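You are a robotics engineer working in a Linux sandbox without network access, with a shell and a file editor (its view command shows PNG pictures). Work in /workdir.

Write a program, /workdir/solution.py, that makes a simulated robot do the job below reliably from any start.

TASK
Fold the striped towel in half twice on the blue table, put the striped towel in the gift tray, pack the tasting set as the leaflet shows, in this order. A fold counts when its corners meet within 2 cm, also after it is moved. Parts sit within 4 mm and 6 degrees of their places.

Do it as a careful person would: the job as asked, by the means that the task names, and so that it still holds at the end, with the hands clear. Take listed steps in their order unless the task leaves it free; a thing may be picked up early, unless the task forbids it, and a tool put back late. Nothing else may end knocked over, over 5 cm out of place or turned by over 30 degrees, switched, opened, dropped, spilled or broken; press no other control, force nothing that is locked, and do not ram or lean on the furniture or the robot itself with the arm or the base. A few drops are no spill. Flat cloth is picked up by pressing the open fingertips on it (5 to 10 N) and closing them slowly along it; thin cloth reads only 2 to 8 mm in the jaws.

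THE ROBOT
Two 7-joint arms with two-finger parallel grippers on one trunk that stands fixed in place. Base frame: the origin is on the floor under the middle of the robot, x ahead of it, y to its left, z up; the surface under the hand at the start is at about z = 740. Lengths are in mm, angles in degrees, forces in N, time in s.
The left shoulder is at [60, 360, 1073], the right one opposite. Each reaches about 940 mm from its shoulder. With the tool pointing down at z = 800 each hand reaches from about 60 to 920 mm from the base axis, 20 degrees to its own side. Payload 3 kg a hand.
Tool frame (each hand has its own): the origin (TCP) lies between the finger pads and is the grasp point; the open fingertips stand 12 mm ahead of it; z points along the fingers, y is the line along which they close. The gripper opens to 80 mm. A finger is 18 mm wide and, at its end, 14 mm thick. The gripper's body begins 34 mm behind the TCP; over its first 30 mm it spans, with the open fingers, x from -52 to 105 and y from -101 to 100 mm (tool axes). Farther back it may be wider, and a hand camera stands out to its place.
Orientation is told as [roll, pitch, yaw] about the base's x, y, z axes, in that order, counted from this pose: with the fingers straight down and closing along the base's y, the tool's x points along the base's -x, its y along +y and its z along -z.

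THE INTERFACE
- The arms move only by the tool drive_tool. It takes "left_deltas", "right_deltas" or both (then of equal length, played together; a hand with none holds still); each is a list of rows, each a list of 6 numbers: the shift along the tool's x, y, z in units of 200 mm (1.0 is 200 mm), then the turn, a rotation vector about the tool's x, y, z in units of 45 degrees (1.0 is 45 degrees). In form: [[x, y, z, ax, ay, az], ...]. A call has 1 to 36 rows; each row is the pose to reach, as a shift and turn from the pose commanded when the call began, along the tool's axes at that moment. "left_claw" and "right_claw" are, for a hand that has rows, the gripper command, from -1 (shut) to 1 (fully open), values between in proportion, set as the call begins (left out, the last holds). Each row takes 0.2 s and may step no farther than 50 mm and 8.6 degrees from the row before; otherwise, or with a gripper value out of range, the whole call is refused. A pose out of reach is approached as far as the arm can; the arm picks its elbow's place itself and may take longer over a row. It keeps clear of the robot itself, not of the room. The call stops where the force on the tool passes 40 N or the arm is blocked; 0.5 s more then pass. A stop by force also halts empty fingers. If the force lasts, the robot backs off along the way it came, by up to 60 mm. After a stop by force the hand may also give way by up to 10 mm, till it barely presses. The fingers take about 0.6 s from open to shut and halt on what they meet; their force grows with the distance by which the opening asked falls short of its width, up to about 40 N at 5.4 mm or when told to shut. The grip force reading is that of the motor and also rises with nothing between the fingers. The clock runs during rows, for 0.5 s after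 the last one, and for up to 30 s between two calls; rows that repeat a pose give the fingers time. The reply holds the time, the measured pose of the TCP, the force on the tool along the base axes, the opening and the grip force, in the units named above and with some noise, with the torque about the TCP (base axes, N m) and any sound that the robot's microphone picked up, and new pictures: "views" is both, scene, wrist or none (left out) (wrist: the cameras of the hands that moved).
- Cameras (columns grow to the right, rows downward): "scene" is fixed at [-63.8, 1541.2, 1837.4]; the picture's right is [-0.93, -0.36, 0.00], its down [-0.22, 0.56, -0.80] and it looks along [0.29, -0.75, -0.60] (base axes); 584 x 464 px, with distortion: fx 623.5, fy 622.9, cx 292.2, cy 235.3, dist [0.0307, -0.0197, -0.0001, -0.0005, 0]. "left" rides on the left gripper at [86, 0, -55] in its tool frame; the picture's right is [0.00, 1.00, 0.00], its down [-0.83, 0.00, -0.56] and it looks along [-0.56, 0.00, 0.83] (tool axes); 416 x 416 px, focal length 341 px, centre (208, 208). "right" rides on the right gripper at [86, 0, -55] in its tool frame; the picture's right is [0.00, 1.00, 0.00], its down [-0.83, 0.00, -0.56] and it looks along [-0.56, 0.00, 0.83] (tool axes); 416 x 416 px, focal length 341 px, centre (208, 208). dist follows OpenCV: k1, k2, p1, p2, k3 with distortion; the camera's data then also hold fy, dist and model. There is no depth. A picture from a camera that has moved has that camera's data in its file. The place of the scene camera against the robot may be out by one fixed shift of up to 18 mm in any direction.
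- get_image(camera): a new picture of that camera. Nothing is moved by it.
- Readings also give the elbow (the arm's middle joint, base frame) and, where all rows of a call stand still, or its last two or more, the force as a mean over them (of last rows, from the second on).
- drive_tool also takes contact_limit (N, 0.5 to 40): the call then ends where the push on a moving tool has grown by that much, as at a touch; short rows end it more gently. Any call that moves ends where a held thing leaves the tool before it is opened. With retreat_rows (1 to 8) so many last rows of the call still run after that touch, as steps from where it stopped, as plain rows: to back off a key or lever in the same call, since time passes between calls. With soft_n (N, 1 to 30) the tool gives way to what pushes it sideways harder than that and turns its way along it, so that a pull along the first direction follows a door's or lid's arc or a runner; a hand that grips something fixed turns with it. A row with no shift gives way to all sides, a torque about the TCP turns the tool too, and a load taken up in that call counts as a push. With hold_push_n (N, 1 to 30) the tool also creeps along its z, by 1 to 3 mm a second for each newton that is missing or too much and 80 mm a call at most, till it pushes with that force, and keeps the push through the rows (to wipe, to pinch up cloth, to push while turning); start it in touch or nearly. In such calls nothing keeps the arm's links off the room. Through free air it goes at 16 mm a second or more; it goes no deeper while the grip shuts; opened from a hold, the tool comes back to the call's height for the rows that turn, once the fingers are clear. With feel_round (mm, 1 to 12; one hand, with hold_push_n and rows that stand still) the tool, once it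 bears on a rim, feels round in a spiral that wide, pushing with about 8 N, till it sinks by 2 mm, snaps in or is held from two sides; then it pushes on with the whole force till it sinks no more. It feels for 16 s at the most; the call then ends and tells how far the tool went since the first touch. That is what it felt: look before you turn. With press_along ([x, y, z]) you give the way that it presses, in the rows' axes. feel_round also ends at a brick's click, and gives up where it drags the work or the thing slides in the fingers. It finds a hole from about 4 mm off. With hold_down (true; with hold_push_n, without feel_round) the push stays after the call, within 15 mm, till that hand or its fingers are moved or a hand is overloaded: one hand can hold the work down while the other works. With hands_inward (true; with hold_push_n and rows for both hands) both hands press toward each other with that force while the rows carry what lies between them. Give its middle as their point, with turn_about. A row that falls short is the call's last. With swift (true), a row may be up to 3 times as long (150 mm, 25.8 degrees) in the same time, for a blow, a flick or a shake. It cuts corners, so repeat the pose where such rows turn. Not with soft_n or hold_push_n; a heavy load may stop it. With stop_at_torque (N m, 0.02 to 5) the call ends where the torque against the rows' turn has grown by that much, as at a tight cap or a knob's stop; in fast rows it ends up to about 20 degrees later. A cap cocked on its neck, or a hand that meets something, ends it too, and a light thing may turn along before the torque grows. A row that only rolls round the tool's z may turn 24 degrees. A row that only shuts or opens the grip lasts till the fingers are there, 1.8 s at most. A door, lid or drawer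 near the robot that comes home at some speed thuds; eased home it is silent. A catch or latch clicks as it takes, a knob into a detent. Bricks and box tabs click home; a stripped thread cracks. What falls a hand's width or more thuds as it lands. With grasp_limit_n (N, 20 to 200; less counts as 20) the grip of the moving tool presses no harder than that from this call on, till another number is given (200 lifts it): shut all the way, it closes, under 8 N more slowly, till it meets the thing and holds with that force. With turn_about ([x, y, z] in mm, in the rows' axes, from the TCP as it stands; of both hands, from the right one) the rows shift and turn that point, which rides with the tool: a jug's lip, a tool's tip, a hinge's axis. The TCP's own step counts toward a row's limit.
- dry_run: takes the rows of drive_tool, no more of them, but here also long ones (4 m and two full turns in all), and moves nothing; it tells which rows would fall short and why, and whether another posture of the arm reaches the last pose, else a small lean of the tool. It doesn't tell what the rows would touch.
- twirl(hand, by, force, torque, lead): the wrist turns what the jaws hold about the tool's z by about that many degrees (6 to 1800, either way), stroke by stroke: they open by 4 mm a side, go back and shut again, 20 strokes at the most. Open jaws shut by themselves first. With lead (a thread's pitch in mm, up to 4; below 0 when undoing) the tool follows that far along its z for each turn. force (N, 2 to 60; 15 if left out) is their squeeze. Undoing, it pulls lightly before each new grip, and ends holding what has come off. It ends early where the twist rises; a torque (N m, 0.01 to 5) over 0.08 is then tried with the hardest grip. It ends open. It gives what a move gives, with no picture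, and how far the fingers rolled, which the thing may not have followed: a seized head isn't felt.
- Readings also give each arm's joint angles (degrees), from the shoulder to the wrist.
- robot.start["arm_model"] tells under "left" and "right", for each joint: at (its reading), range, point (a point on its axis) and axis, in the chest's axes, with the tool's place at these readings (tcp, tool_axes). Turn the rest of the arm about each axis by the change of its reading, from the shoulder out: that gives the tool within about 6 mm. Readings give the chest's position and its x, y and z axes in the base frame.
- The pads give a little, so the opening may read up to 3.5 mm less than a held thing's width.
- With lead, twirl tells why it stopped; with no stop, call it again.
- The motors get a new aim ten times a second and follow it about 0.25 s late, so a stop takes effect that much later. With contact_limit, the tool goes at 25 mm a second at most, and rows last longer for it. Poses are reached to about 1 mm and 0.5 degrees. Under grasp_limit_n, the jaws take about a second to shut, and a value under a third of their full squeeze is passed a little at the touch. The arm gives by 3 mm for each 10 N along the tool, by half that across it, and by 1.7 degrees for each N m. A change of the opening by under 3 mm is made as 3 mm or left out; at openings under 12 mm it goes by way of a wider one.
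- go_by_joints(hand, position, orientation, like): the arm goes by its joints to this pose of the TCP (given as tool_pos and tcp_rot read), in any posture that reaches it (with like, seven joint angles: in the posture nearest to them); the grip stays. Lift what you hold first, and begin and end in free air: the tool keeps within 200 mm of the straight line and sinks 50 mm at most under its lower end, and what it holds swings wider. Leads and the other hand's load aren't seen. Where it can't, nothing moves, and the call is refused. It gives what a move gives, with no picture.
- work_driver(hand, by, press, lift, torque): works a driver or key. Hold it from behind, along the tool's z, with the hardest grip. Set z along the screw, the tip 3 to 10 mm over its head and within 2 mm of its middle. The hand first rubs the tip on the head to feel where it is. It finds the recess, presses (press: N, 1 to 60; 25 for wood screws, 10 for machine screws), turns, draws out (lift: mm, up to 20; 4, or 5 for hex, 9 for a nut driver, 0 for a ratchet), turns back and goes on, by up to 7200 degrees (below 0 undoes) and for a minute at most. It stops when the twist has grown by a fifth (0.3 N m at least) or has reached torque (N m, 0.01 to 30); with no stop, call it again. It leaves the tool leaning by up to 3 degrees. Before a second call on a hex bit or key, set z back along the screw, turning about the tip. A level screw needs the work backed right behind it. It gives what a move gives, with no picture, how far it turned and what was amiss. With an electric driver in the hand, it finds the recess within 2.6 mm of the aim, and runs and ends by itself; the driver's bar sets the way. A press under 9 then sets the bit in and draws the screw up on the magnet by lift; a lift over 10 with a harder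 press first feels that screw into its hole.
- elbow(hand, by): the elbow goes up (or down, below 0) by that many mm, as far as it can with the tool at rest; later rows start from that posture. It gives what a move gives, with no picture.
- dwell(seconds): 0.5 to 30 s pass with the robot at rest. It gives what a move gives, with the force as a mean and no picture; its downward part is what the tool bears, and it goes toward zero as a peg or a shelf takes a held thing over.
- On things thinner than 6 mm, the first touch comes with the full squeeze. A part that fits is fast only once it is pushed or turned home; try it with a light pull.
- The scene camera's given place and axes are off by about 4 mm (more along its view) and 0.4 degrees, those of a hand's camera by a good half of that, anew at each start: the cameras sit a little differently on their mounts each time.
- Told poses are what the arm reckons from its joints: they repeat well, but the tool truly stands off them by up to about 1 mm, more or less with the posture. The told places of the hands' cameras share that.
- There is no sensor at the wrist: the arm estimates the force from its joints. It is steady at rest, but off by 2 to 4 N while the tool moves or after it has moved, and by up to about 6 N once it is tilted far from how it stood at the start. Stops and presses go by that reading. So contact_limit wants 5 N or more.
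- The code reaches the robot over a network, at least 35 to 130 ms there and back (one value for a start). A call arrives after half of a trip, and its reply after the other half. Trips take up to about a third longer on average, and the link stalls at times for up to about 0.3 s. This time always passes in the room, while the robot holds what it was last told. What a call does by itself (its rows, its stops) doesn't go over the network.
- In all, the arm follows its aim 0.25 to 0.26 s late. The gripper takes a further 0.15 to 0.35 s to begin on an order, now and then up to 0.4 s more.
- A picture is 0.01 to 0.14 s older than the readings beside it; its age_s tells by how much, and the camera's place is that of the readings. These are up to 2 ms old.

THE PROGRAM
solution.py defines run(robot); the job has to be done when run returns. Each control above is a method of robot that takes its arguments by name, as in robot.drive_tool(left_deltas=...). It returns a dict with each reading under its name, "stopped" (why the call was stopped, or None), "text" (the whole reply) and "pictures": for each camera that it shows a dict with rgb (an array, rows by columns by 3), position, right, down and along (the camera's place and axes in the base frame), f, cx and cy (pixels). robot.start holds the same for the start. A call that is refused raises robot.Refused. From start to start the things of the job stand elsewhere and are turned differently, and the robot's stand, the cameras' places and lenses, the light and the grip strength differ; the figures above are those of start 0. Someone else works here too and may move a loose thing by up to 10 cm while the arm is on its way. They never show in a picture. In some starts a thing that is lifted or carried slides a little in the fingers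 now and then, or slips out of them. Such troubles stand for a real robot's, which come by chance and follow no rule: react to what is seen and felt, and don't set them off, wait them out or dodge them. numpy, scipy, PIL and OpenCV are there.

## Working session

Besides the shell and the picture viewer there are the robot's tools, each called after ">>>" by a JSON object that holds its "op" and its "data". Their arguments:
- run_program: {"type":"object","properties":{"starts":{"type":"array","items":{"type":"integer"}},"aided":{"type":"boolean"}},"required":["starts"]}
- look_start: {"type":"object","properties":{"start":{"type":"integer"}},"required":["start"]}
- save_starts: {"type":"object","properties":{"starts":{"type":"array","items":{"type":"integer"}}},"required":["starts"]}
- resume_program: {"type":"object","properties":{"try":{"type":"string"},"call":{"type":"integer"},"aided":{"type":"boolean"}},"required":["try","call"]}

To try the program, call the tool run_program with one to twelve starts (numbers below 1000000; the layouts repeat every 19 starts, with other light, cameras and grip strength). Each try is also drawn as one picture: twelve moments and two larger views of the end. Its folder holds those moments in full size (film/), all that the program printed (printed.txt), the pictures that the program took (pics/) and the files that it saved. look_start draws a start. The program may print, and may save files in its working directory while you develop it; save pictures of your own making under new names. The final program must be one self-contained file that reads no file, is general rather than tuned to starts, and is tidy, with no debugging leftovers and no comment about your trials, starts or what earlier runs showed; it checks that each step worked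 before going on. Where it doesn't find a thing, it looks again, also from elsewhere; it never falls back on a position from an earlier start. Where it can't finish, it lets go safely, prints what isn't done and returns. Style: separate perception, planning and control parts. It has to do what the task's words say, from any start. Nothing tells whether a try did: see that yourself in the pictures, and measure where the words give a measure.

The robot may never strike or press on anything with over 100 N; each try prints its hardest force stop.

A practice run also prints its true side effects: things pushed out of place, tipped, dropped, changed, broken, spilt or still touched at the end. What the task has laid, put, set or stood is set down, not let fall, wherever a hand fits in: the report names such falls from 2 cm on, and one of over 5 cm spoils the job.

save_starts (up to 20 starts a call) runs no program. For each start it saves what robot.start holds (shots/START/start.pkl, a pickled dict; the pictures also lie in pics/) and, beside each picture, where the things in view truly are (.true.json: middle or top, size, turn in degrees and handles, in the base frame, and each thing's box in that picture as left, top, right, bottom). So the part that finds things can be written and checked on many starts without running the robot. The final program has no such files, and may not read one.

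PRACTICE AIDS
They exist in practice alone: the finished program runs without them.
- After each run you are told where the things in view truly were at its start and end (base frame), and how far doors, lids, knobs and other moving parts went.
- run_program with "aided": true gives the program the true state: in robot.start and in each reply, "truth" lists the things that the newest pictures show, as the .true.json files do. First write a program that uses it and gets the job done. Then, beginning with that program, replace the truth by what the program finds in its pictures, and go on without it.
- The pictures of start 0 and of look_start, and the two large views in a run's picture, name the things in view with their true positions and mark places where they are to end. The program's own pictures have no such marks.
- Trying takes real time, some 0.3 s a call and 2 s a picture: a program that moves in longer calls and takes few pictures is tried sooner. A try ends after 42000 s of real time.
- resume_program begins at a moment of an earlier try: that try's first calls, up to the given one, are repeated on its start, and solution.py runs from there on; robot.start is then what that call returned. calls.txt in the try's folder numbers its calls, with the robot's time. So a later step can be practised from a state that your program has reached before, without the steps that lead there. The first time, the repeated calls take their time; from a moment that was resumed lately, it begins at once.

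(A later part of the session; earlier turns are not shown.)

>>> {"op": "run_program", "data": {"starts": [1,3,4,6,13,15,17,18,10,14,16,11], "aided": true}}

```text
start 1: the program ran to its end; ended at 24 s after 9 calls; force stops 0; side effects: none; picture: runs/021_start1/film.png
truly, at the start (base frame, mm): striped towel middle [460.0, -140.0, 741.0], its own corners [[311.0, 56.0, 741.0], [313.0, -338.0, 742.0], [610.0, -337.0, 741.0], [608.0, 58.0, 741.0]], 98% lying open; blue table top [590.0, -140.0, 740.0], turned -90.0 degrees; gift tray top [569.0, -482.0, 745.0], turned 96.0 degrees; gift tray middle [535.0, -485.0, 752.0], turned 96.0 degrees; tea caddy middle [594.0, 139.0, 772.0], turned -131.0 degrees; tea caddy middle [678.0, 169.0, 772.0], turned 79.0 degrees; tasting cup middle [502.0, 146.0, 765.0], turned 145.0 degrees; cup infuser middle [336.0, 120.0, 760.0], turned 87.0 degrees; cup lid middle [479.0, 307.0, 752.0], turned 155.0 degrees; caddy lid middle [410.0, 215.0, 749.0], turned -90.0 degrees; caddy lid middle [417.0, 137.0, 749.0], turned -88.0 degrees; leaflet middle [814.0, -119.0, 873.0], turned -91.0 degrees; samples carton middle [825.0, -580.0, 805.0], turned -93.0 degrees
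truly, at the end (base frame, mm): striped towel middle [460.0, -140.0, 741.0], its own corners [[311.0, 56.0, 741.0], [313.0, -338.0, 742.0], [610.0, -337.0, 741.0], [608.0, 58.0, 741.0]], 98% lying open; blue table top [590.0, -140.0, 740.0], turned -90.0 degrees; gift tray top [569.0, -482.0, 745.0], turned 96.0 degrees; gift tray middle [535.0, -485.0, 752.0], turned 96.0 degrees; tea caddy middle [594.0, 139.0, 772.0], turned -131.0 degrees; tea caddy middle [678.0, 169.0, 772.0], turned 79.0 degrees; tasting cup middle [502.0, 146.0, 765.0], turned 145.0 degrees; cup infuser middle [336.0, 120.0, 760.0], turned 87.0 degrees; cup lid middle [479.0, 307.0, 752.0], turned 155.0 degrees; caddy lid middle [410.0, 215.0, 749.0], turned -90.0 degrees; caddy lid middle [417.0, 137.0, 749.0], turned -88.0 degrees

start 3: the program ran to its end; ended at 22 s after 9 calls; force stops 0; side effects: none; picture: runs/021_start3/film.png
truly, at the start (base frame, mm): striped towel middle [510.0, -90.0, 741.0], its own corners [[361.0, 106.0, 741.0], [363.0, -288.0, 742.0], [660.0, -287.0, 741.0], [658.0, 108.0, 741.0]], 98% lying open; blue table top [640.0, -90.0, 740.0], turned -90.0 degrees; gift tray top [531.0, -505.0, 745.0], turned -107.0 degrees; gift tray middle [563.0, -515.0, 752.0], turned -107.0 degrees; tea caddy middle [681.0, 223.0, 772.0], turned 96.0 degrees; tea caddy middle [605.0, 367.0, 772.0], turned 143.0 degrees; tasting cup middle [552.0, 183.0, 765.0], turned 32.0 degrees; cup infuser middle [382.0, 297.0, 760.0], turned 85.0 degrees; cup lid middle [706.0, 382.0, 752.0], turned 126.0 degrees; caddy lid middle [506.0, 289.0, 749.0], turned -94.0 degrees; caddy lid middle [466.0, 153.0, 749.0], turned -107.0 degrees; leaflet middle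 [861.0, -34.0, 873.0], turned -89.0 degrees
truly, at the end (base frame, mm): striped towel middle [510.0, -90.0, 741.0], its own corners [[361.0, 106.0, 741.0], [363.0, -288.0, 742.0], [660.0, -287.0, 741.0], [658.0, 108.0, 741.0]], 98% lying open; blue table top [640.0, -90.0, 740.0], turned -90.0 degrees; gift tray top [531.0, -505.0, 745.0], turned -107.0 degrees; gift tray middle [563.0, -515.0, 752.0], turned -107.0 degrees; tea caddy middle [681.0, 223.0, 772.0], turned 96.0 degrees; tea caddy middle [605.0, 367.0, 772.0], turned 143.0 degrees; tasting cup middle [552.0, 183.0, 765.0], turned 32.0 degrees; cup infuser middle [382.0, 297.0, 760.0], turned 85.0 degrees; cup lid middle [706.0, 382.0, 752.0], turned 126.0 degrees; caddy lid middle [506.0, 289.0, 749.0], turned -94.0 degrees; caddy lid middle [466.0, 153.0, 749.0], turned -107.0 degrees

start 4: the program ran to its end; ended at 28 s after 11 calls; force stops 0; side effects: none; picture: runs/021_start4/film.png
truly, at the start (base frame, mm): striped towel middle [505.0, -68.0, 741.0], its own corners [[346.0, 121.0, 741.0], [368.0, -273.0, 742.0], [664.0, -257.0, 741.0], [643.0, 135.0, 744.0]], 100% lying open; blue table top [690.0, -90.0, 740.0], turned -90.0 degrees; gift tray top [621.0, -470.0, 745.0], turned 68.0 degrees; gift tray middle [590.0, -457.0, 752.0], turned 68.0 degrees; tea caddy middle [648.0, 157.0, 772.0], turned -125.0 degrees; tea caddy middle [741.0, 320.0, 772.0], turned 109.0 degrees; tasting cup middle [838.0, 192.0, 765.0], turned 115.0 degrees; cup infuser middle [656.0, 290.0, 760.0], turned -70.0 degrees; cup lid middle [568.0, 437.0, 752.0], turned -112.0 degrees; caddy lid middle [508.0, 283.0, 749.0], turned -110.0 degrees; caddy lid middle [522.0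, 174.0, 749.0], turned -105.0 degrees; leaflet middle [905.0, -95.0, 873.0], turned -90.0 degrees
truly, at the end (base frame, mm): striped towel middle [505.0, -68.0, 741.0], its own corners [[346.0, 121.0, 741.0], [368.0, -273.0, 742.0], [664.0, -257.0, 741.0], [643.0, 135.0, 744.0]], 100% lying open; blue table top [690.0, -90.0, 740.0], turned -90.0 degrees; gift tray middle [590.0, -457.0, 752.0], turned 68.0 degrees; tea caddy middle [648.0, 157.0, 772.0], turned -125.0 degrees; tea caddy middle [741.0, 320.0, 772.0], turned 109.0 degrees; tasting cup middle [838.0, 192.0, 765.0], turned 115.0 degrees; cup infuser middle [656.0, 290.0, 760.0], turned -70.0 degrees; cup lid middle [568.0, 437.0, 752.0], turned -112.0 degrees; caddy lid middle [508.0, 283.0, 749.0], turned -110.0 degrees; caddy lid middle [522.0, 174.0, 749.0], turned -105.0 degrees

start 6: the program ran to its end; ended at 23 s after 9 calls; force stops 0; side effects: none; picture: runs/021_start6/film.png
truly, at the start (base frame, mm): striped towel middle [550.0, -78.0, 741.0], its own corners [[409.0, 124.0, 741.0], [396.0, -270.0, 742.0], [692.0, -281.0, 741.0], [706.0, 114.0, 741.0]], 99% lying open; blue table top [690.0, -90.0, 740.0], turned -90.0 degrees; gift tray top [614.0, -442.0, 745.0], turned 175.0 degrees; gift tray middle [611.0, -476.0, 752.0], turned 175.0 degrees; tea caddy middle [688.0, 318.0, 772.0], turned 148.0 degrees; tea caddy middle [731.0, 169.0, 772.0], turned 85.0 degrees; tasting cup middle [617.0, 225.0, 765.0], turned 20.0 degrees; cup infuser middle [558.0, 390.0, 760.0], turned -173.0 degrees; cup lid middle [779.0, 264.0, 752.0], turned -161.0 degrees; caddy lid middle [514.0, 283.0, 749.0], turned -107.0 degrees; caddy lid middle [525.0, 194.0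, 749.0], turned -95.0 degrees
truly, at the end (base frame, mm): striped towel middle [550.0, -78.0, 741.0], its own corners [[409.0, 124.0, 741.0], [396.0, -270.0, 742.0], [692.0, -281.0, 741.0], [706.0, 114.0, 741.0]], 99% lying open; blue table top [690.0, -90.0, 740.0], turned -90.0 degrees; gift tray top [614.0, -442.0, 745.0], turned 175.0 degrees; gift tray middle [611.0, -476.0, 752.0], turned 175.0 degrees; tea caddy middle [688.0, 318.0, 772.0], turned 148.0 degrees; tea caddy middle [731.0, 169.0, 772.0], turned 85.0 degrees; tasting cup middle [617.0, 225.0, 765.0], turned 20.0 degrees; cup infuser middle [558.0, 390.0, 760.0], turned -173.0 degrees; cup lid middle [779.0, 264.0, 752.0], turned -161.0 degrees; caddy lid middle [514.0, 283.0, 749.0], turned -107.0 degrees; caddy lid middle [525.0, 194.0, 749.0], turned -95.0 degrees

start 13: the program ran to its end; ended at 23 s after 9 calls; force stops 0; side effects: none; picture: runs/021_start13/film.png
truly, at the start (base frame, mm): striped towel middle [568.0, -116.0, 741.0], its own corners [[406.0, 70.0, 741.0], [435.0, -323.0, 742.0], [731.0, -303.0, 741.0], [703.0, 91.0, 741.0]], 100% lying open; blue table top [740.0, -140.0, 740.0], turned -90.0 degrees; gift tray top [648.0, -535.0, 745.0], turned -111.0 degrees; gift tray middle [680.0, -547.0, 752.0], turned -111.0 degrees; tea caddy middle [592.0, 201.0, 772.0], turned -10.0 degrees; tea caddy middle [754.0, 178.0, 772.0], turned -64.0 degrees; tasting cup middle [800.0, -34.0, 765.0], turned -99.0 degrees; cup infuser middle [726.0, 319.0, 760.0], turned -164.0 degrees; cup lid middle [572.0, 332.0, 752.0], turned 77.0 degrees; caddy lid middle [479.0, 208.0, 749.0], turned -81.0 degrees; caddy lid middle [513.0, 123.0, 749.0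], turned -99.0 degrees; gummed tape dispenser feed button middle [739.0, 705.0, 885.0], slid to -0.0 (shut 0.0, open 4.0); gummed tape dispenser power switch middle [738.0, 790.0, 900.0], turned to 70.0 degrees (shut 0.0, open 70.0)
truly, at the end (base frame, mm): striped towel middle [568.0, -116.0, 741.0], its own corners [[406.0, 70.0, 741.0], [435.0, -323.0, 742.0], [731.0, -303.0, 741.0], [703.0, 91.0, 741.0]], 100% lying open; blue table top [740.0, -140.0, 740.0], turned -90.0 degrees; gift tray top [648.0, -535.0, 745.0], turned -111.0 degrees; gift tray middle [680.0, -547.0, 752.0], turned -111.0 degrees; tea caddy middle [592.0, 201.0, 772.0], turned -10.0 degrees; tea caddy middle [754.0, 178.0, 772.0], turned -64.0 degrees; tasting cup middle [800.0, -34.0, 765.0], turned -99.0 degrees; cup infuser middle [726.0, 319.0, 760.0], turned -164.0 degrees; cup lid middle [572.0, 332.0, 752.0], turned 77.0 degrees; caddy lid middle [479.0, 208.0, 749.0], turned -81.0 degrees; caddy lid middle [513.0, 123.0, 749.0], turned -99.0 degrees
truly, parts that move: gummed tape dispenser feed button slides from 0 (shut) to 4 (open) mm: -0 at the start, -0 to -0 on the way, -0 at the end; gummed tape dispenser power switch turns from 0 (shut) to 70 (open) degrees: 70 at the start, 70 to 70 on the way, 70 at the end

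start 15: the program ran to its end; ended at 22 s after 9 calls; force stops 0; side effects: none; picture: runs/021_start15/film.png
truly, at the start (base frame, mm): striped towel middle [456.0, -152.0, 741.0], its own corners [[308.0, 45.0, 741.0], [308.0, -349.0, 742.0], [605.0, -350.0, 741.0], [605.0, 45.0, 741.0]], 100% lying open; blue table top [590.0, -140.0, 740.0], turned -90.0 degrees; gift tray top [448.0, -540.0, 745.0], turned -79.0 degrees; gift tray middle [481.0, -534.0, 752.0], turned -79.0 degrees; tea caddy middle [497.0, 151.0, 772.0], turned -3.0 degrees; tea caddy middle [291.0, 104.0, 772.0], turned -24.0 degrees; tasting cup middle [584.0, 169.0, 765.0], turned 28.0 degrees; cup infuser middle [653.0, -71.0, 760.0], turned -9.0 degrees; cup lid middle [328.0, 199.0, 752.0], turned 78.0 degrees; caddy lid middle [405.0, 247.0, 749.0], turned -86.0 degrees; caddy lid middle [380.0, 121.0, 749.0], turned -94.0 degrees; leaflet middle [811.0, -120.0, 873.0], turned -87.0 degrees; samples carton middle [825.0, -580.0, 805.0], turned -93.0 degrees
truly, at the end (base frame, mm): striped towel middle [456.0, -152.0, 741.0], its own corners [[308.0, 45.0, 741.0], [308.0, -349.0, 742.0], [605.0, -350.0, 741.0], [605.0, 45.0, 741.0]], 100% lying open; blue table top [590.0, -140.0, 740.0], turned -90.0 degrees; gift tray top [448.0, -540.0, 745.0], turned -79.0 degrees; gift tray middle [481.0, -534.0, 752.0], turned -79.0 degrees; tea caddy middle [497.0, 151.0, 772.0], turned -3.0 degrees; tea caddy middle [291.0, 104.0, 772.0], turned -24.0 degrees; tasting cup middle [584.0, 169.0, 765.0], turned 28.0 degrees; cup infuser middle [653.0, -71.0, 760.0], turned -9.0 degrees; cup lid middle [328.0, 199.0, 752.0], turned 78.0 degrees; caddy lid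 middle [405.0, 247.0, 749.0], turned -86.0 degrees; caddy lid middle [380.0, 121.0, 749.0], turned -94.0 degrees

start 17: the program ran to its end; ended at 22 s after 9 calls; force stops 0; side effects: none; picture: runs/021_start17/film.png
truly, at the start (base frame, mm): striped towel middle [528.0, -140.0, 741.0], its own corners [[369.0, 49.0, 741.0], [392.0, -345.0, 742.0], [688.0, -329.0, 741.0], [666.0, 65.0, 741.0]], 100% lying open; blue table top [690.0, -140.0, 740.0], turned -90.0 degrees; gift tray top [569.0, -503.0, 745.0], turned -114.0 degrees; gift tray middle [600.0, -517.0, 752.0], turned -114.0 degrees; tea caddy middle [598.0, 351.0, 772.0], turned -150.0 degrees; tea caddy middle [470.0, 386.0, 772.0], turned -53.0 degrees; tasting cup middle [759.0, 47.0, 765.0], turned 15.0 degrees; cup infuser middle [427.0, 136.0, 760.0], turned -53.0 degrees; cup lid middle [712.0, 153.0, 752.0], turned 21.0 degrees; caddy lid middle [399.0, 273.0, 749.0], turned -107.0 degrees; caddy lid middle [523.0, 136.0, 749.0], turned -77.0 degrees
truly, at the end (base frame, mm): striped towel middle [528.0, -140.0, 741.0], its own corners [[369.0, 49.0, 741.0], [392.0, -345.0, 742.0], [688.0, -329.0, 741.0], [666.0, 65.0, 741.0]], 100% lying open; blue table top [690.0, -140.0, 740.0], turned -90.0 degrees; gift tray top [569.0, -503.0, 745.0], turned -114.0 degrees; gift tray middle [600.0, -517.0, 752.0], turned -114.0 degrees; tea caddy middle [598.0, 351.0, 772.0], turned -150.0 degrees; tea caddy middle [470.0, 386.0, 772.0], turned -53.0 degrees; tasting cup middle [759.0, 47.0, 765.0], turned 15.0 degrees; cup infuser middle [427.0, 136.0, 760.0], turned -53.0 degrees; cup lid middle [712.0, 153.0, 752.0], turned 21.0 degrees; caddy lid middle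 [523.0, 136.0, 749.0], turned -77.0 degrees

start 18: the program ran to its end; ended at 22 s after 9 calls; force stops 0; side effects: none; picture: runs/021_start18/film.png
truly, at the start (base frame, mm): striped towel middle [610.0, 60.0, 741.0], its own corners [[461.0, 256.0, 741.0], [463.0, -138.0, 742.0], [760.0, -137.0, 741.0], [758.0, 258.0, 741.0]], 98% lying open; blue table top [740.0, 60.0, 740.0], turned -90.0 degrees; gift tray top [692.0, -295.0, 745.0], turned 108.0 degrees; gift tray middle [660.0, -305.0, 752.0], turned 108.0 degrees; tea caddy middle [858.0, 423.0, 772.0], turned -173.0 degrees; tea caddy middle [800.0, 193.0, 772.0], turned 83.0 degrees; tasting cup middle [650.0, 299.0, 765.0], turned -114.0 degrees; cup infuser middle [762.0, 489.0, 760.0], turned 31.0 degrees; cup lid middle [611.0, 561.0, 752.0], turned -25.0 degrees; caddy lid middle [664.0, 439.0, 749.0], turned -86.0 degrees; caddy lid middle [560.0, 330.0, 749.0], turned -90.0 degrees; leaflet middle [951.0, 76.0, 873.0], turned -87.0 degrees
truly, at the end (base frame, mm): striped towel middle [610.0, 60.0, 741.0], its own corners [[461.0, 256.0, 741.0], [463.0, -138.0, 742.0], [760.0, -137.0, 741.0], [758.0, 258.0, 741.0]], 98% lying open; blue table top [740.0, 60.0, 740.0], turned -90.0 degrees; gift tray top [692.0, -295.0, 745.0], turned 108.0 degrees; gift tray middle [660.0, -305.0, 752.0], turned 108.0 degrees; tea caddy middle [858.0, 423.0, 772.0], turned -173.0 degrees; tea caddy middle [800.0, 193.0, 772.0], turned 83.0 degrees; tasting cup middle [650.0, 299.0, 765.0], turned -114.0 degrees; cup infuser middle [762.0, 489.0, 760.0], turned 31.0 degrees; cup lid middle [611.0, 561.0, 752.0], turned -25.0 degrees; caddy lid middle [664.0, 439.0,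 749.0], turned -86.0 degrees; caddy lid middle [560.0, 330.0, 749.0], turned -90.0 degrees

start 10: the program ran to its end; ended at 24 s after 9 calls; force stops 0; side effects: none; picture: runs/021_start10/film.png
truly, at the start (base frame, mm): striped towel middle [593.0, 26.0, 741.0], its own corners [[461.0, 234.0, 741.0], [430.0, -159.0, 742.0], [726.0, -183.0, 741.0], [757.0, 211.0, 741.0]], 100% lying open; gift tray top [576.0, -384.0, 745.0], turned -63.0 degrees; gift tray middle [607.0, -369.0, 752.0], turned -63.0 degrees; tea caddy middle [883.0, 359.0, 772.0], turned 12.0 degrees; tea caddy middle [644.0, 496.0, 772.0], turned 168.0 degrees; tasting cup middle [769.0, 434.0, 765.0], turned 79.0 degrees; cup infuser middle [404.0, 291.0, 760.0], turned 53.0 degrees; cup lid middle [418.0, 462.0, 752.0], turned -25.0 degrees; caddy lid middle [620.0, 375.0, 749.0], turned -79.0 degrees; caddy lid middle [523.0, 284.0, 749.0], turned -108.0 degrees
truly, at the end (base frame, mm): striped towel middle [593.0, 26.0, 741.0], its own corners [[461.0, 234.0, 741.0], [430.0, -159.0, 742.0], [726.0, -183.0, 741.0], [757.0, 211.0, 741.0]], 100% lying open; blue table top [690.0, 10.0, 740.0], turned -90.0 degrees; gift tray middle [607.0, -369.0, 752.0], turned -63.0 degrees; tea caddy middle [883.0, 359.0, 772.0], turned 12.0 degrees; tea caddy middle [644.0, 496.0, 772.0], turned 168.0 degrees; tasting cup middle [769.0, 434.0, 765.0], turned 79.0 degrees; cup infuser middle [404.0, 291.0, 760.0], turned 53.0 degrees; cup lid middle [418.0, 462.0, 752.0], turned -25.0 degrees; caddy lid middle [620.0, 375.0, 749.0], turned -79.0 degrees; caddy lid middle [523.0, 284.0, 749.0], turned -108.0 degrees; leaflet middle [901.0, 35.0, 873.0], turned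 -89.0 degrees

start 14: the program ran to its end; ended at 22 s after 9 calls; force stops 0; side effects: none; picture: runs/021_start14/film.png
truly, at the start (base frame, mm): striped towel middle [460.0, -40.0, 741.0], its own corners [[311.0, 156.0, 741.0], [313.0, -238.0, 742.0], [610.0, -237.0, 741.0], [608.0, 158.0, 741.0]], 98% lying open; blue table top [590.0, -40.0, 740.0], turned -90.0 degrees; gift tray top [490.0, -385.0, 745.0], turned -178.0 degrees; gift tray middle [491.0, -419.0, 752.0], turned -178.0 degrees; tea caddy middle [663.0, 363.0, 772.0], turned -68.0 degrees; tea caddy middle [398.0, 208.0, 772.0], turned 71.0 degrees; tasting cup middle [591.0, 279.0, 765.0], turned -10.0 degrees; cup infuser middle [688.0, 262.0, 760.0], turned -128.0 degrees; cup lid middle [495.0, 336.0, 752.0], turned 47.0 degrees; caddy lid middle [405.0, 312.0, 749.0], turned -95.0 degrees; caddy lid middle [493.0, 228.0, 749.0], turned -83.0 degrees; leaflet middle [740.0, -49.0, 873.0], turned -96.0 degrees; samples carton middle [825.0, -480.0, 805.0], turned -93.0 degrees
truly, at the end (base frame, mm): striped towel middle [460.0, -40.0, 741.0], its own corners [[311.0, 156.0, 741.0], [313.0, -238.0, 742.0], [610.0, -237.0, 741.0], [608.0, 158.0, 741.0]], 98% lying open; blue table top [590.0, -40.0, 740.0], turned -90.0 degrees; gift tray top [490.0, -385.0, 745.0], turned -178.0 degrees; gift tray middle [491.0, -419.0, 752.0], turned -178.0 degrees; tea caddy middle [663.0, 363.0, 772.0], turned -68.0 degrees; tea caddy middle [398.0, 208.0, 772.0], turned 71.0 degrees; tasting cup middle [591.0, 279.0, 765.0], turned -10.0 degrees; cup infuser middle [688.0, 262.0, 760.0], turned -128.0 degrees; cup lid middle [495.0, 336.0, 752.0], turned 47.0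 degrees; caddy lid middle [405.0, 312.0, 749.0], turned -95.0 degrees; caddy lid middle [493.0, 228.0, 749.0], turned -83.0 degrees; leaflet middle [740.0, -49.0, 873.0], turned -96.0 degrees

start 16: the program ran to its end; ended at 25 s after 9 calls; force stops 0; side effects: none; picture: runs/021_start16/film.png
truly, at the start (base frame, mm): striped towel middle [438.0, -27.0, 741.0], its own corners [[288.0, 169.0, 741.0], [292.0, -225.0, 742.0], [589.0, -223.0, 741.0], [585.0, 172.0, 741.0]], 100% lying open; gift tray top [476.0, -427.0, 745.0], turned -79.0 degrees; gift tray middle [509.0, -420.0, 752.0], turned -79.0 degrees; tea caddy middle [664.0, 404.0, 772.0], turned -32.0 degrees; tea caddy middle [489.0, 216.0, 772.0], turned -43.0 degrees; tasting cup middle [673.0, 236.0, 765.0], turned -51.0 degrees; cup infuser middle [528.0, 385.0, 760.0], turned 48.0 degrees; cup lid middle [404.0, 392.0, 752.0], turned -111.0 degrees; caddy lid middle [462.0, 305.0, 749.0], turned -88.0 degrees; caddy lid middle [342.0, 279.0, 749.0], turned -124.0 degrees; leaflet middle [819.0, -40.0, 873.0], turned -90.0 degrees
truly, at the end (base frame, mm): striped towel middle [438.0, -27.0, 741.0], its own corners [[288.0, 169.0, 741.0], [292.0, -225.0, 742.0], [589.0, -223.0, 741.0], [585.0, 172.0, 741.0]], 100% lying open; blue table top [590.0, -40.0, 740.0], turned -90.0 degrees; gift tray top [476.0, -427.0, 745.0], turned -79.0 degrees; gift tray middle [509.0, -420.0, 752.0], turned -79.0 degrees; tea caddy middle [664.0, 404.0, 772.0], turned -32.0 degrees; tea caddy middle [489.0, 216.0, 772.0], turned -43.0 degrees; tasting cup middle [673.0, 236.0, 765.0], turned -51.0 degrees; caddy lid middle [462.0, 305.0, 749.0], turned -88.0 degrees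; caddy lid middle [342.0, 279.0, 749.0], turned -124.0 degrees

start 11: the program ran to its end; ended at 25 s after 9 calls; force stops 0; side effects: none; picture: runs/021_start11/film.png
truly, at the start (base frame, mm): striped towel middle [450.0, 78.0, 741.0], its own corners [[311.0, 282.0, 741.0], [293.0, -112.0, 742.0], [589.0, -126.0, 741.0], [608.0, 268.0, 741.0]], 99% lying open; blue table top [590.0, 60.0, 740.0], turned -90.0 degrees; gift tray top [465.0, -369.0, 745.0], turned 44.0 degrees; gift tray middle [441.0, -345.0, 752.0], turned 44.0 degrees; tea caddy middle [546.0, 452.0, 772.0], turned 1.0 degrees; tea caddy middle [662.0, 378.0, 772.0], turned 50.0 degrees; tasting cup middle [488.0, 353.0, 765.0], turned -84.0 degrees; cup infuser middle [306.0, 402.0, 760.0], turned -2.0 degrees; cup lid middle [645.0, 553.0, 752.0], turned 75.0 degrees; caddy lid middle [389.0, 412.0, 749.0], turned -80.0 degrees; caddy lid middle [394.0, 333.0, 749.0], turned -91.0 degrees; leaflet middle [797.0, 105.0, 873.0], turned -84.0 degrees
truly, at the end (base frame, mm): striped towel middle [450.0, 78.0, 741.0], its own corners [[311.0, 282.0, 741.0], [293.0, -112.0, 742.0], [589.0, -126.0, 741.0], [608.0, 268.0, 741.0]], 99% lying open; blue table top [590.0, 60.0, 740.0], turned -90.0 degrees; gift tray top [465.0, -369.0, 745.0], turned 44.0 degrees; gift tray middle [441.0, -345.0, 752.0], turned 44.0 degrees; tea caddy middle [546.0, 452.0, 772.0], turned 1.0 degrees; tea caddy middle [662.0, 378.0, 772.0], turned 50.0 degrees; tasting cup middle [488.0, 353.0, 765.0], turned -84.0 degrees; cup infuser middle [306.0, 402.0, 760.0], turned -2.0 degrees; cup lid middle [645.0, 553.0, 752.0], turned 75.0 degrees; caddy lid middle [389.0, 412.0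, 749.0], turned -80.0 degrees; caddy lid middle [394.0, 333.0, 749.0], turned -91.0 degrees
```

```bash
cd /workdir; cat runs/021_start4/log.txt | cut -c1-330; for s in 1 3 6 13 15 17 18 10 14 16 11; do echo == $s; grep -E "find_parts|survey|!|PRINT|Error" runs/021_start$s/log.txt | cut -c14-300;  grep find_cloth runs/021_start$s/log.txt | tail -1 | cut -c22-150; done
```

```text
  2.6 #2   find_cloth False 
  5.5 #4   find_cloth [[340.1, 117.9], [361.0, -269.4], [658.0, -254.8], [647.3, 137.4]] sides [302.6 390.1] TRUE [[346, 121, 741], [368, -273, 742], [664, -257, 741], [643, 135, 744]] pairs 395 393 all 494 
 13.5 #8   find_tray Tray(middle=array([ 469.4, -407.8]), row=67.60877804588402) 
 13.5 #8   find_parts cup lid [568 436] 0.81; infuser [657 290] 0.77; red caddy [742 322] 0.74; cup [840 194] 0.69; green lid [508 283] 0.69; red lid [523 174] 0.66; green caddy [650 158] 0.64 (6.1s)
 13.5 #8   survey (Table(edge=336.7174175630156, right=-687.0, left=510.0), [array([ 0.3, -0.9, -0.2]), array([-0.7,  0.2, -0.7])], [4, 4]) (9.0s)
 27.5 #11   find_cloth [[345.8, 116.3], [363.0, -270.1], [658.8, -255.5], [645.7, 136.8]] sides [298.4 389.7] TRUE [[346, 121, 741], [368, -273, 742], [664, -257, 741], [643, 135, 744]] pairs 395 393 all 494 
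 27.5 #11 END
== 1
nd_parts cup lid [478 304] 0.78; infuser [333 114] 0.74; red caddy [678 165] 0.66; red lid [414 133] 0.65; green caddy [595 135] 0.64; cup [502 142] 0.62; green lid [410 212] 0.61 (5.2s)
rvey (Table(edge=240.20948711269716, right=-738.0, left=456.0), [array([ 0.4,  0.6, -1.5]), array([ 1.5,  2.3, -4.8])], [3, 3]) (7.3s)
 [[308.0, 51.0], [311.3, -335.0], [610.8, -335.4], [606.2, 53.1]] sides [298.9 387.3] TRUE [[311, 56, 741], [313, -338, 742], [61
== 3
nd_parts infuser [384 295] 0.79; cup lid [708 382] 0.77; red caddy [607 365] 0.76; green caddy [685 220] 0.72; green lid [508 288] 0.70; cup [555 182] 0.70; red lid [468 152] 0.70 (4.3s)
rvey (Table(edge=291.21870103505665, right=-687.0, left=510.0), [array([-1.1, -1.4, -1.5]), array([-3.3, -3.7,  3.5])], [3, 3]) (5.7s)
 [[362.1, 101.7], [360.0, -284.2], [660.1, -284.1], [660.6, 104.2]] sides [299.3 387.1] TRUE [[361, 106, 741], [363, -288, 742], 
== 6
nd_parts cup lid [780 264] 0.81; infuser [558 390] 0.80; red caddy [734 168] 0.76; green caddy [690 317] 0.74; green lid [515 282] 0.73; red lid [526 194] 0.71; cup [618 224] 0.70 (5.3s)
rvey (Table(edge=341.66448679573523, right=-690.0, left=510.0), [array([-0.3, -0.6,  0.6]), array([ 1.8,  0.4, -0.7])], [3, 3]) (7.5s)
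 [[409.9, 119.9], [392.9, -267.4], [692.8, -280.5], [708.4, 111.0]] sides [299.4 389.7] TRUE [[409, 124, 741], [396, -270, 742], 
== 13
nd_parts cup lid [572 332] 0.85; infuser [728 318] 0.79; red caddy [755 176] 0.76; green lid [480 207] 0.73; green caddy [594 200] 0.71; red lid [514 123] 0.71; cup [798 -35] 0.70 (3.6s)
rvey (Table(edge=390.3194250378293, right=-735.0, left=459.0), [array([-1. , -0.7,  0.9]), array([ 3.4, -0.6, -3.2])], [3, 3]) (5.1s)
 [[407.0, 66.2], [429.9, -321.3], [728.0, -302.2], [705.1, 89.0]] sides [298.9 390. ] TRUE [[406, 70, 741], [435, -323, 742], [73
== 15
nd_parts cup lid [328 196] 0.80; cup [586 166] 0.70; green lid [406 245] 0.70; red lid [382 118] 0.68; green caddy [498 148] 0.66; infuser [653 -70] 0.63; red caddy [292 102] 0.63 (4.0s)
rvey (Table(edge=241.37834074583745, right=-738.0, left=459.0), [array([-0.2, -1.1, -1.8]), array([ 2.6,  0.2, -3.7])], [3, 3]) (5.5s)
 [[307.2, 40.2], [305.9, -345.8], [606.1, -345.2], [607.0, 41.5]] sides [300.  386.3] TRUE [[308, 45, 741], [308, -349, 742], [60
== 17
nd_parts cup lid [713 152] 0.83; infuser [428 135] 0.80; green lid [400 272] 0.74; green caddy [598 352] 0.72; red lid [524 136] 0.71; red caddy [470 385] 0.71; cup [760  46] 0.70 (3.3s)
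rvey (Table(edge=341.89068173733057, right=-741.0, left=462.0), [array([ 0.1, -0.8,  2.1]), array([-1.8, -1.4,  1.8])], [3, 3]) (5.0s)
 [[368.7, 45.3], [391.2, -342.1], [691.5, -327.0], [665.9, 63.3]] sides [299.3 389.6] TRUE [[369, 49, 741], [392, -345, 742], [68
== 18
nd_parts cup lid [612 562] 0.83; infuser [762 488] 0.78; green caddy [858 424] 0.76; green lid [662 438] 0.73; red lid [558 330] 0.72; cup [650 298] 0.71; red caddy [798 192] 0.66 (4.2s)
rvey (Table(edge=390.4308411321286, right=-540.0, left=660.0), [array([ 5. ,  0.6, -2.6]), array([-2.5, -0.4,  2.8])], [3, 3]) (5.7s)
 [[460.2, 253.8], [461.2, -134.9], [760.7, -135.5], [758.6, 256.1]] sides [299.  390.1] TRUE [[461, 256, 741], [463, -138, 742], 
== 10
nd_parts cup lid [416 465] 0.80; red caddy [644 500] 0.75; infuser [404 294] 0.75; cup [768 438] 0.74; green caddy [883 364] 0.74; green lid [618 378] 0.70; red lid [522 286] 0.68 (5.3s)
rvey (Table(edge=339.03368448436703, right=-588.0, left=615.0), [array([0.2, 1.9, 0.4]), array([ 0.6, -1. , -2.7])], [3, 3]) (7.4s)
 [[460.1, 233.0], [426.7, -154.8], [723.6, -180.6], [758.3, 211.4]] sides [298.5 391.4] TRUE [[461, 234, 741], [430, -159, 742], 
== 14
nd_parts cup lid [495 336] 0.85; infuser [690 262] 0.76; green lid [405 312] 0.71; red lid [492 228] 0.71; cup [592 280] 0.69; green caddy [664 364] 0.69; red caddy [400 208] 0.68 (4.0s)
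rvey (Table(edge=241.4163343429287, right=-639.0, left=561.0), [array([-1.4, -1.1,  0.9]), array([ 0.4, -1.1,  2.9])], [3, 3]) (5.5s)
 [[310.5, 153.4], [311.2, -236.1], [611.2, -236.7], [609.3, 156.0]] sides [299.4 391.1] TRUE [[311, 156, 741], [313, -238, 742], 
== 16
nd_parts cup lid [405 393] 0.77; cup [675 238] 0.73; infuser [528 386] 0.70; red lid [343 280] 0.70; green lid [462 305] 0.69; green caddy [665 405] 0.68; red caddy [488 216] 0.60 (6.1s)
rvey (Table(edge=241.74077078921437, right=-636.0, left=561.0), [array([ 1.3,  1.7, -3.1]), array([-4.7, -1.6,  4.6])], [3, 3]) (8.2s)
 [[286.6, 165.8], [290.7, -221.3], [589.6, -220.1], [588.6, 170.7]] sides [300.5 389. ] TRUE [[288, 169, 741], [292, -225, 742], 
== 11
nd_parts cup lid [644 554] 0.82; infuser [305 405] 0.77; red caddy [662 380] 0.74; green caddy [546 455] 0.73; green lid [388 414] 0.72; cup [487 355] 0.70; red lid [394 335] 0.69 (5.7s)
rvey (Table(edge=239.83393039023989, right=-537.0, left=663.0), [array([ 4. , -1.9, -2.5]), array([-3.4,  0. ,  0.2])], [3, 3]) (7.7s)
 [[310.1, 281.1], [290.3, -109.0], [589.3, -125.2], [607.8, 267.2]] sides [298.7 391.8] TRUE [[311, 282, 741], [293, -112, 742], 
```

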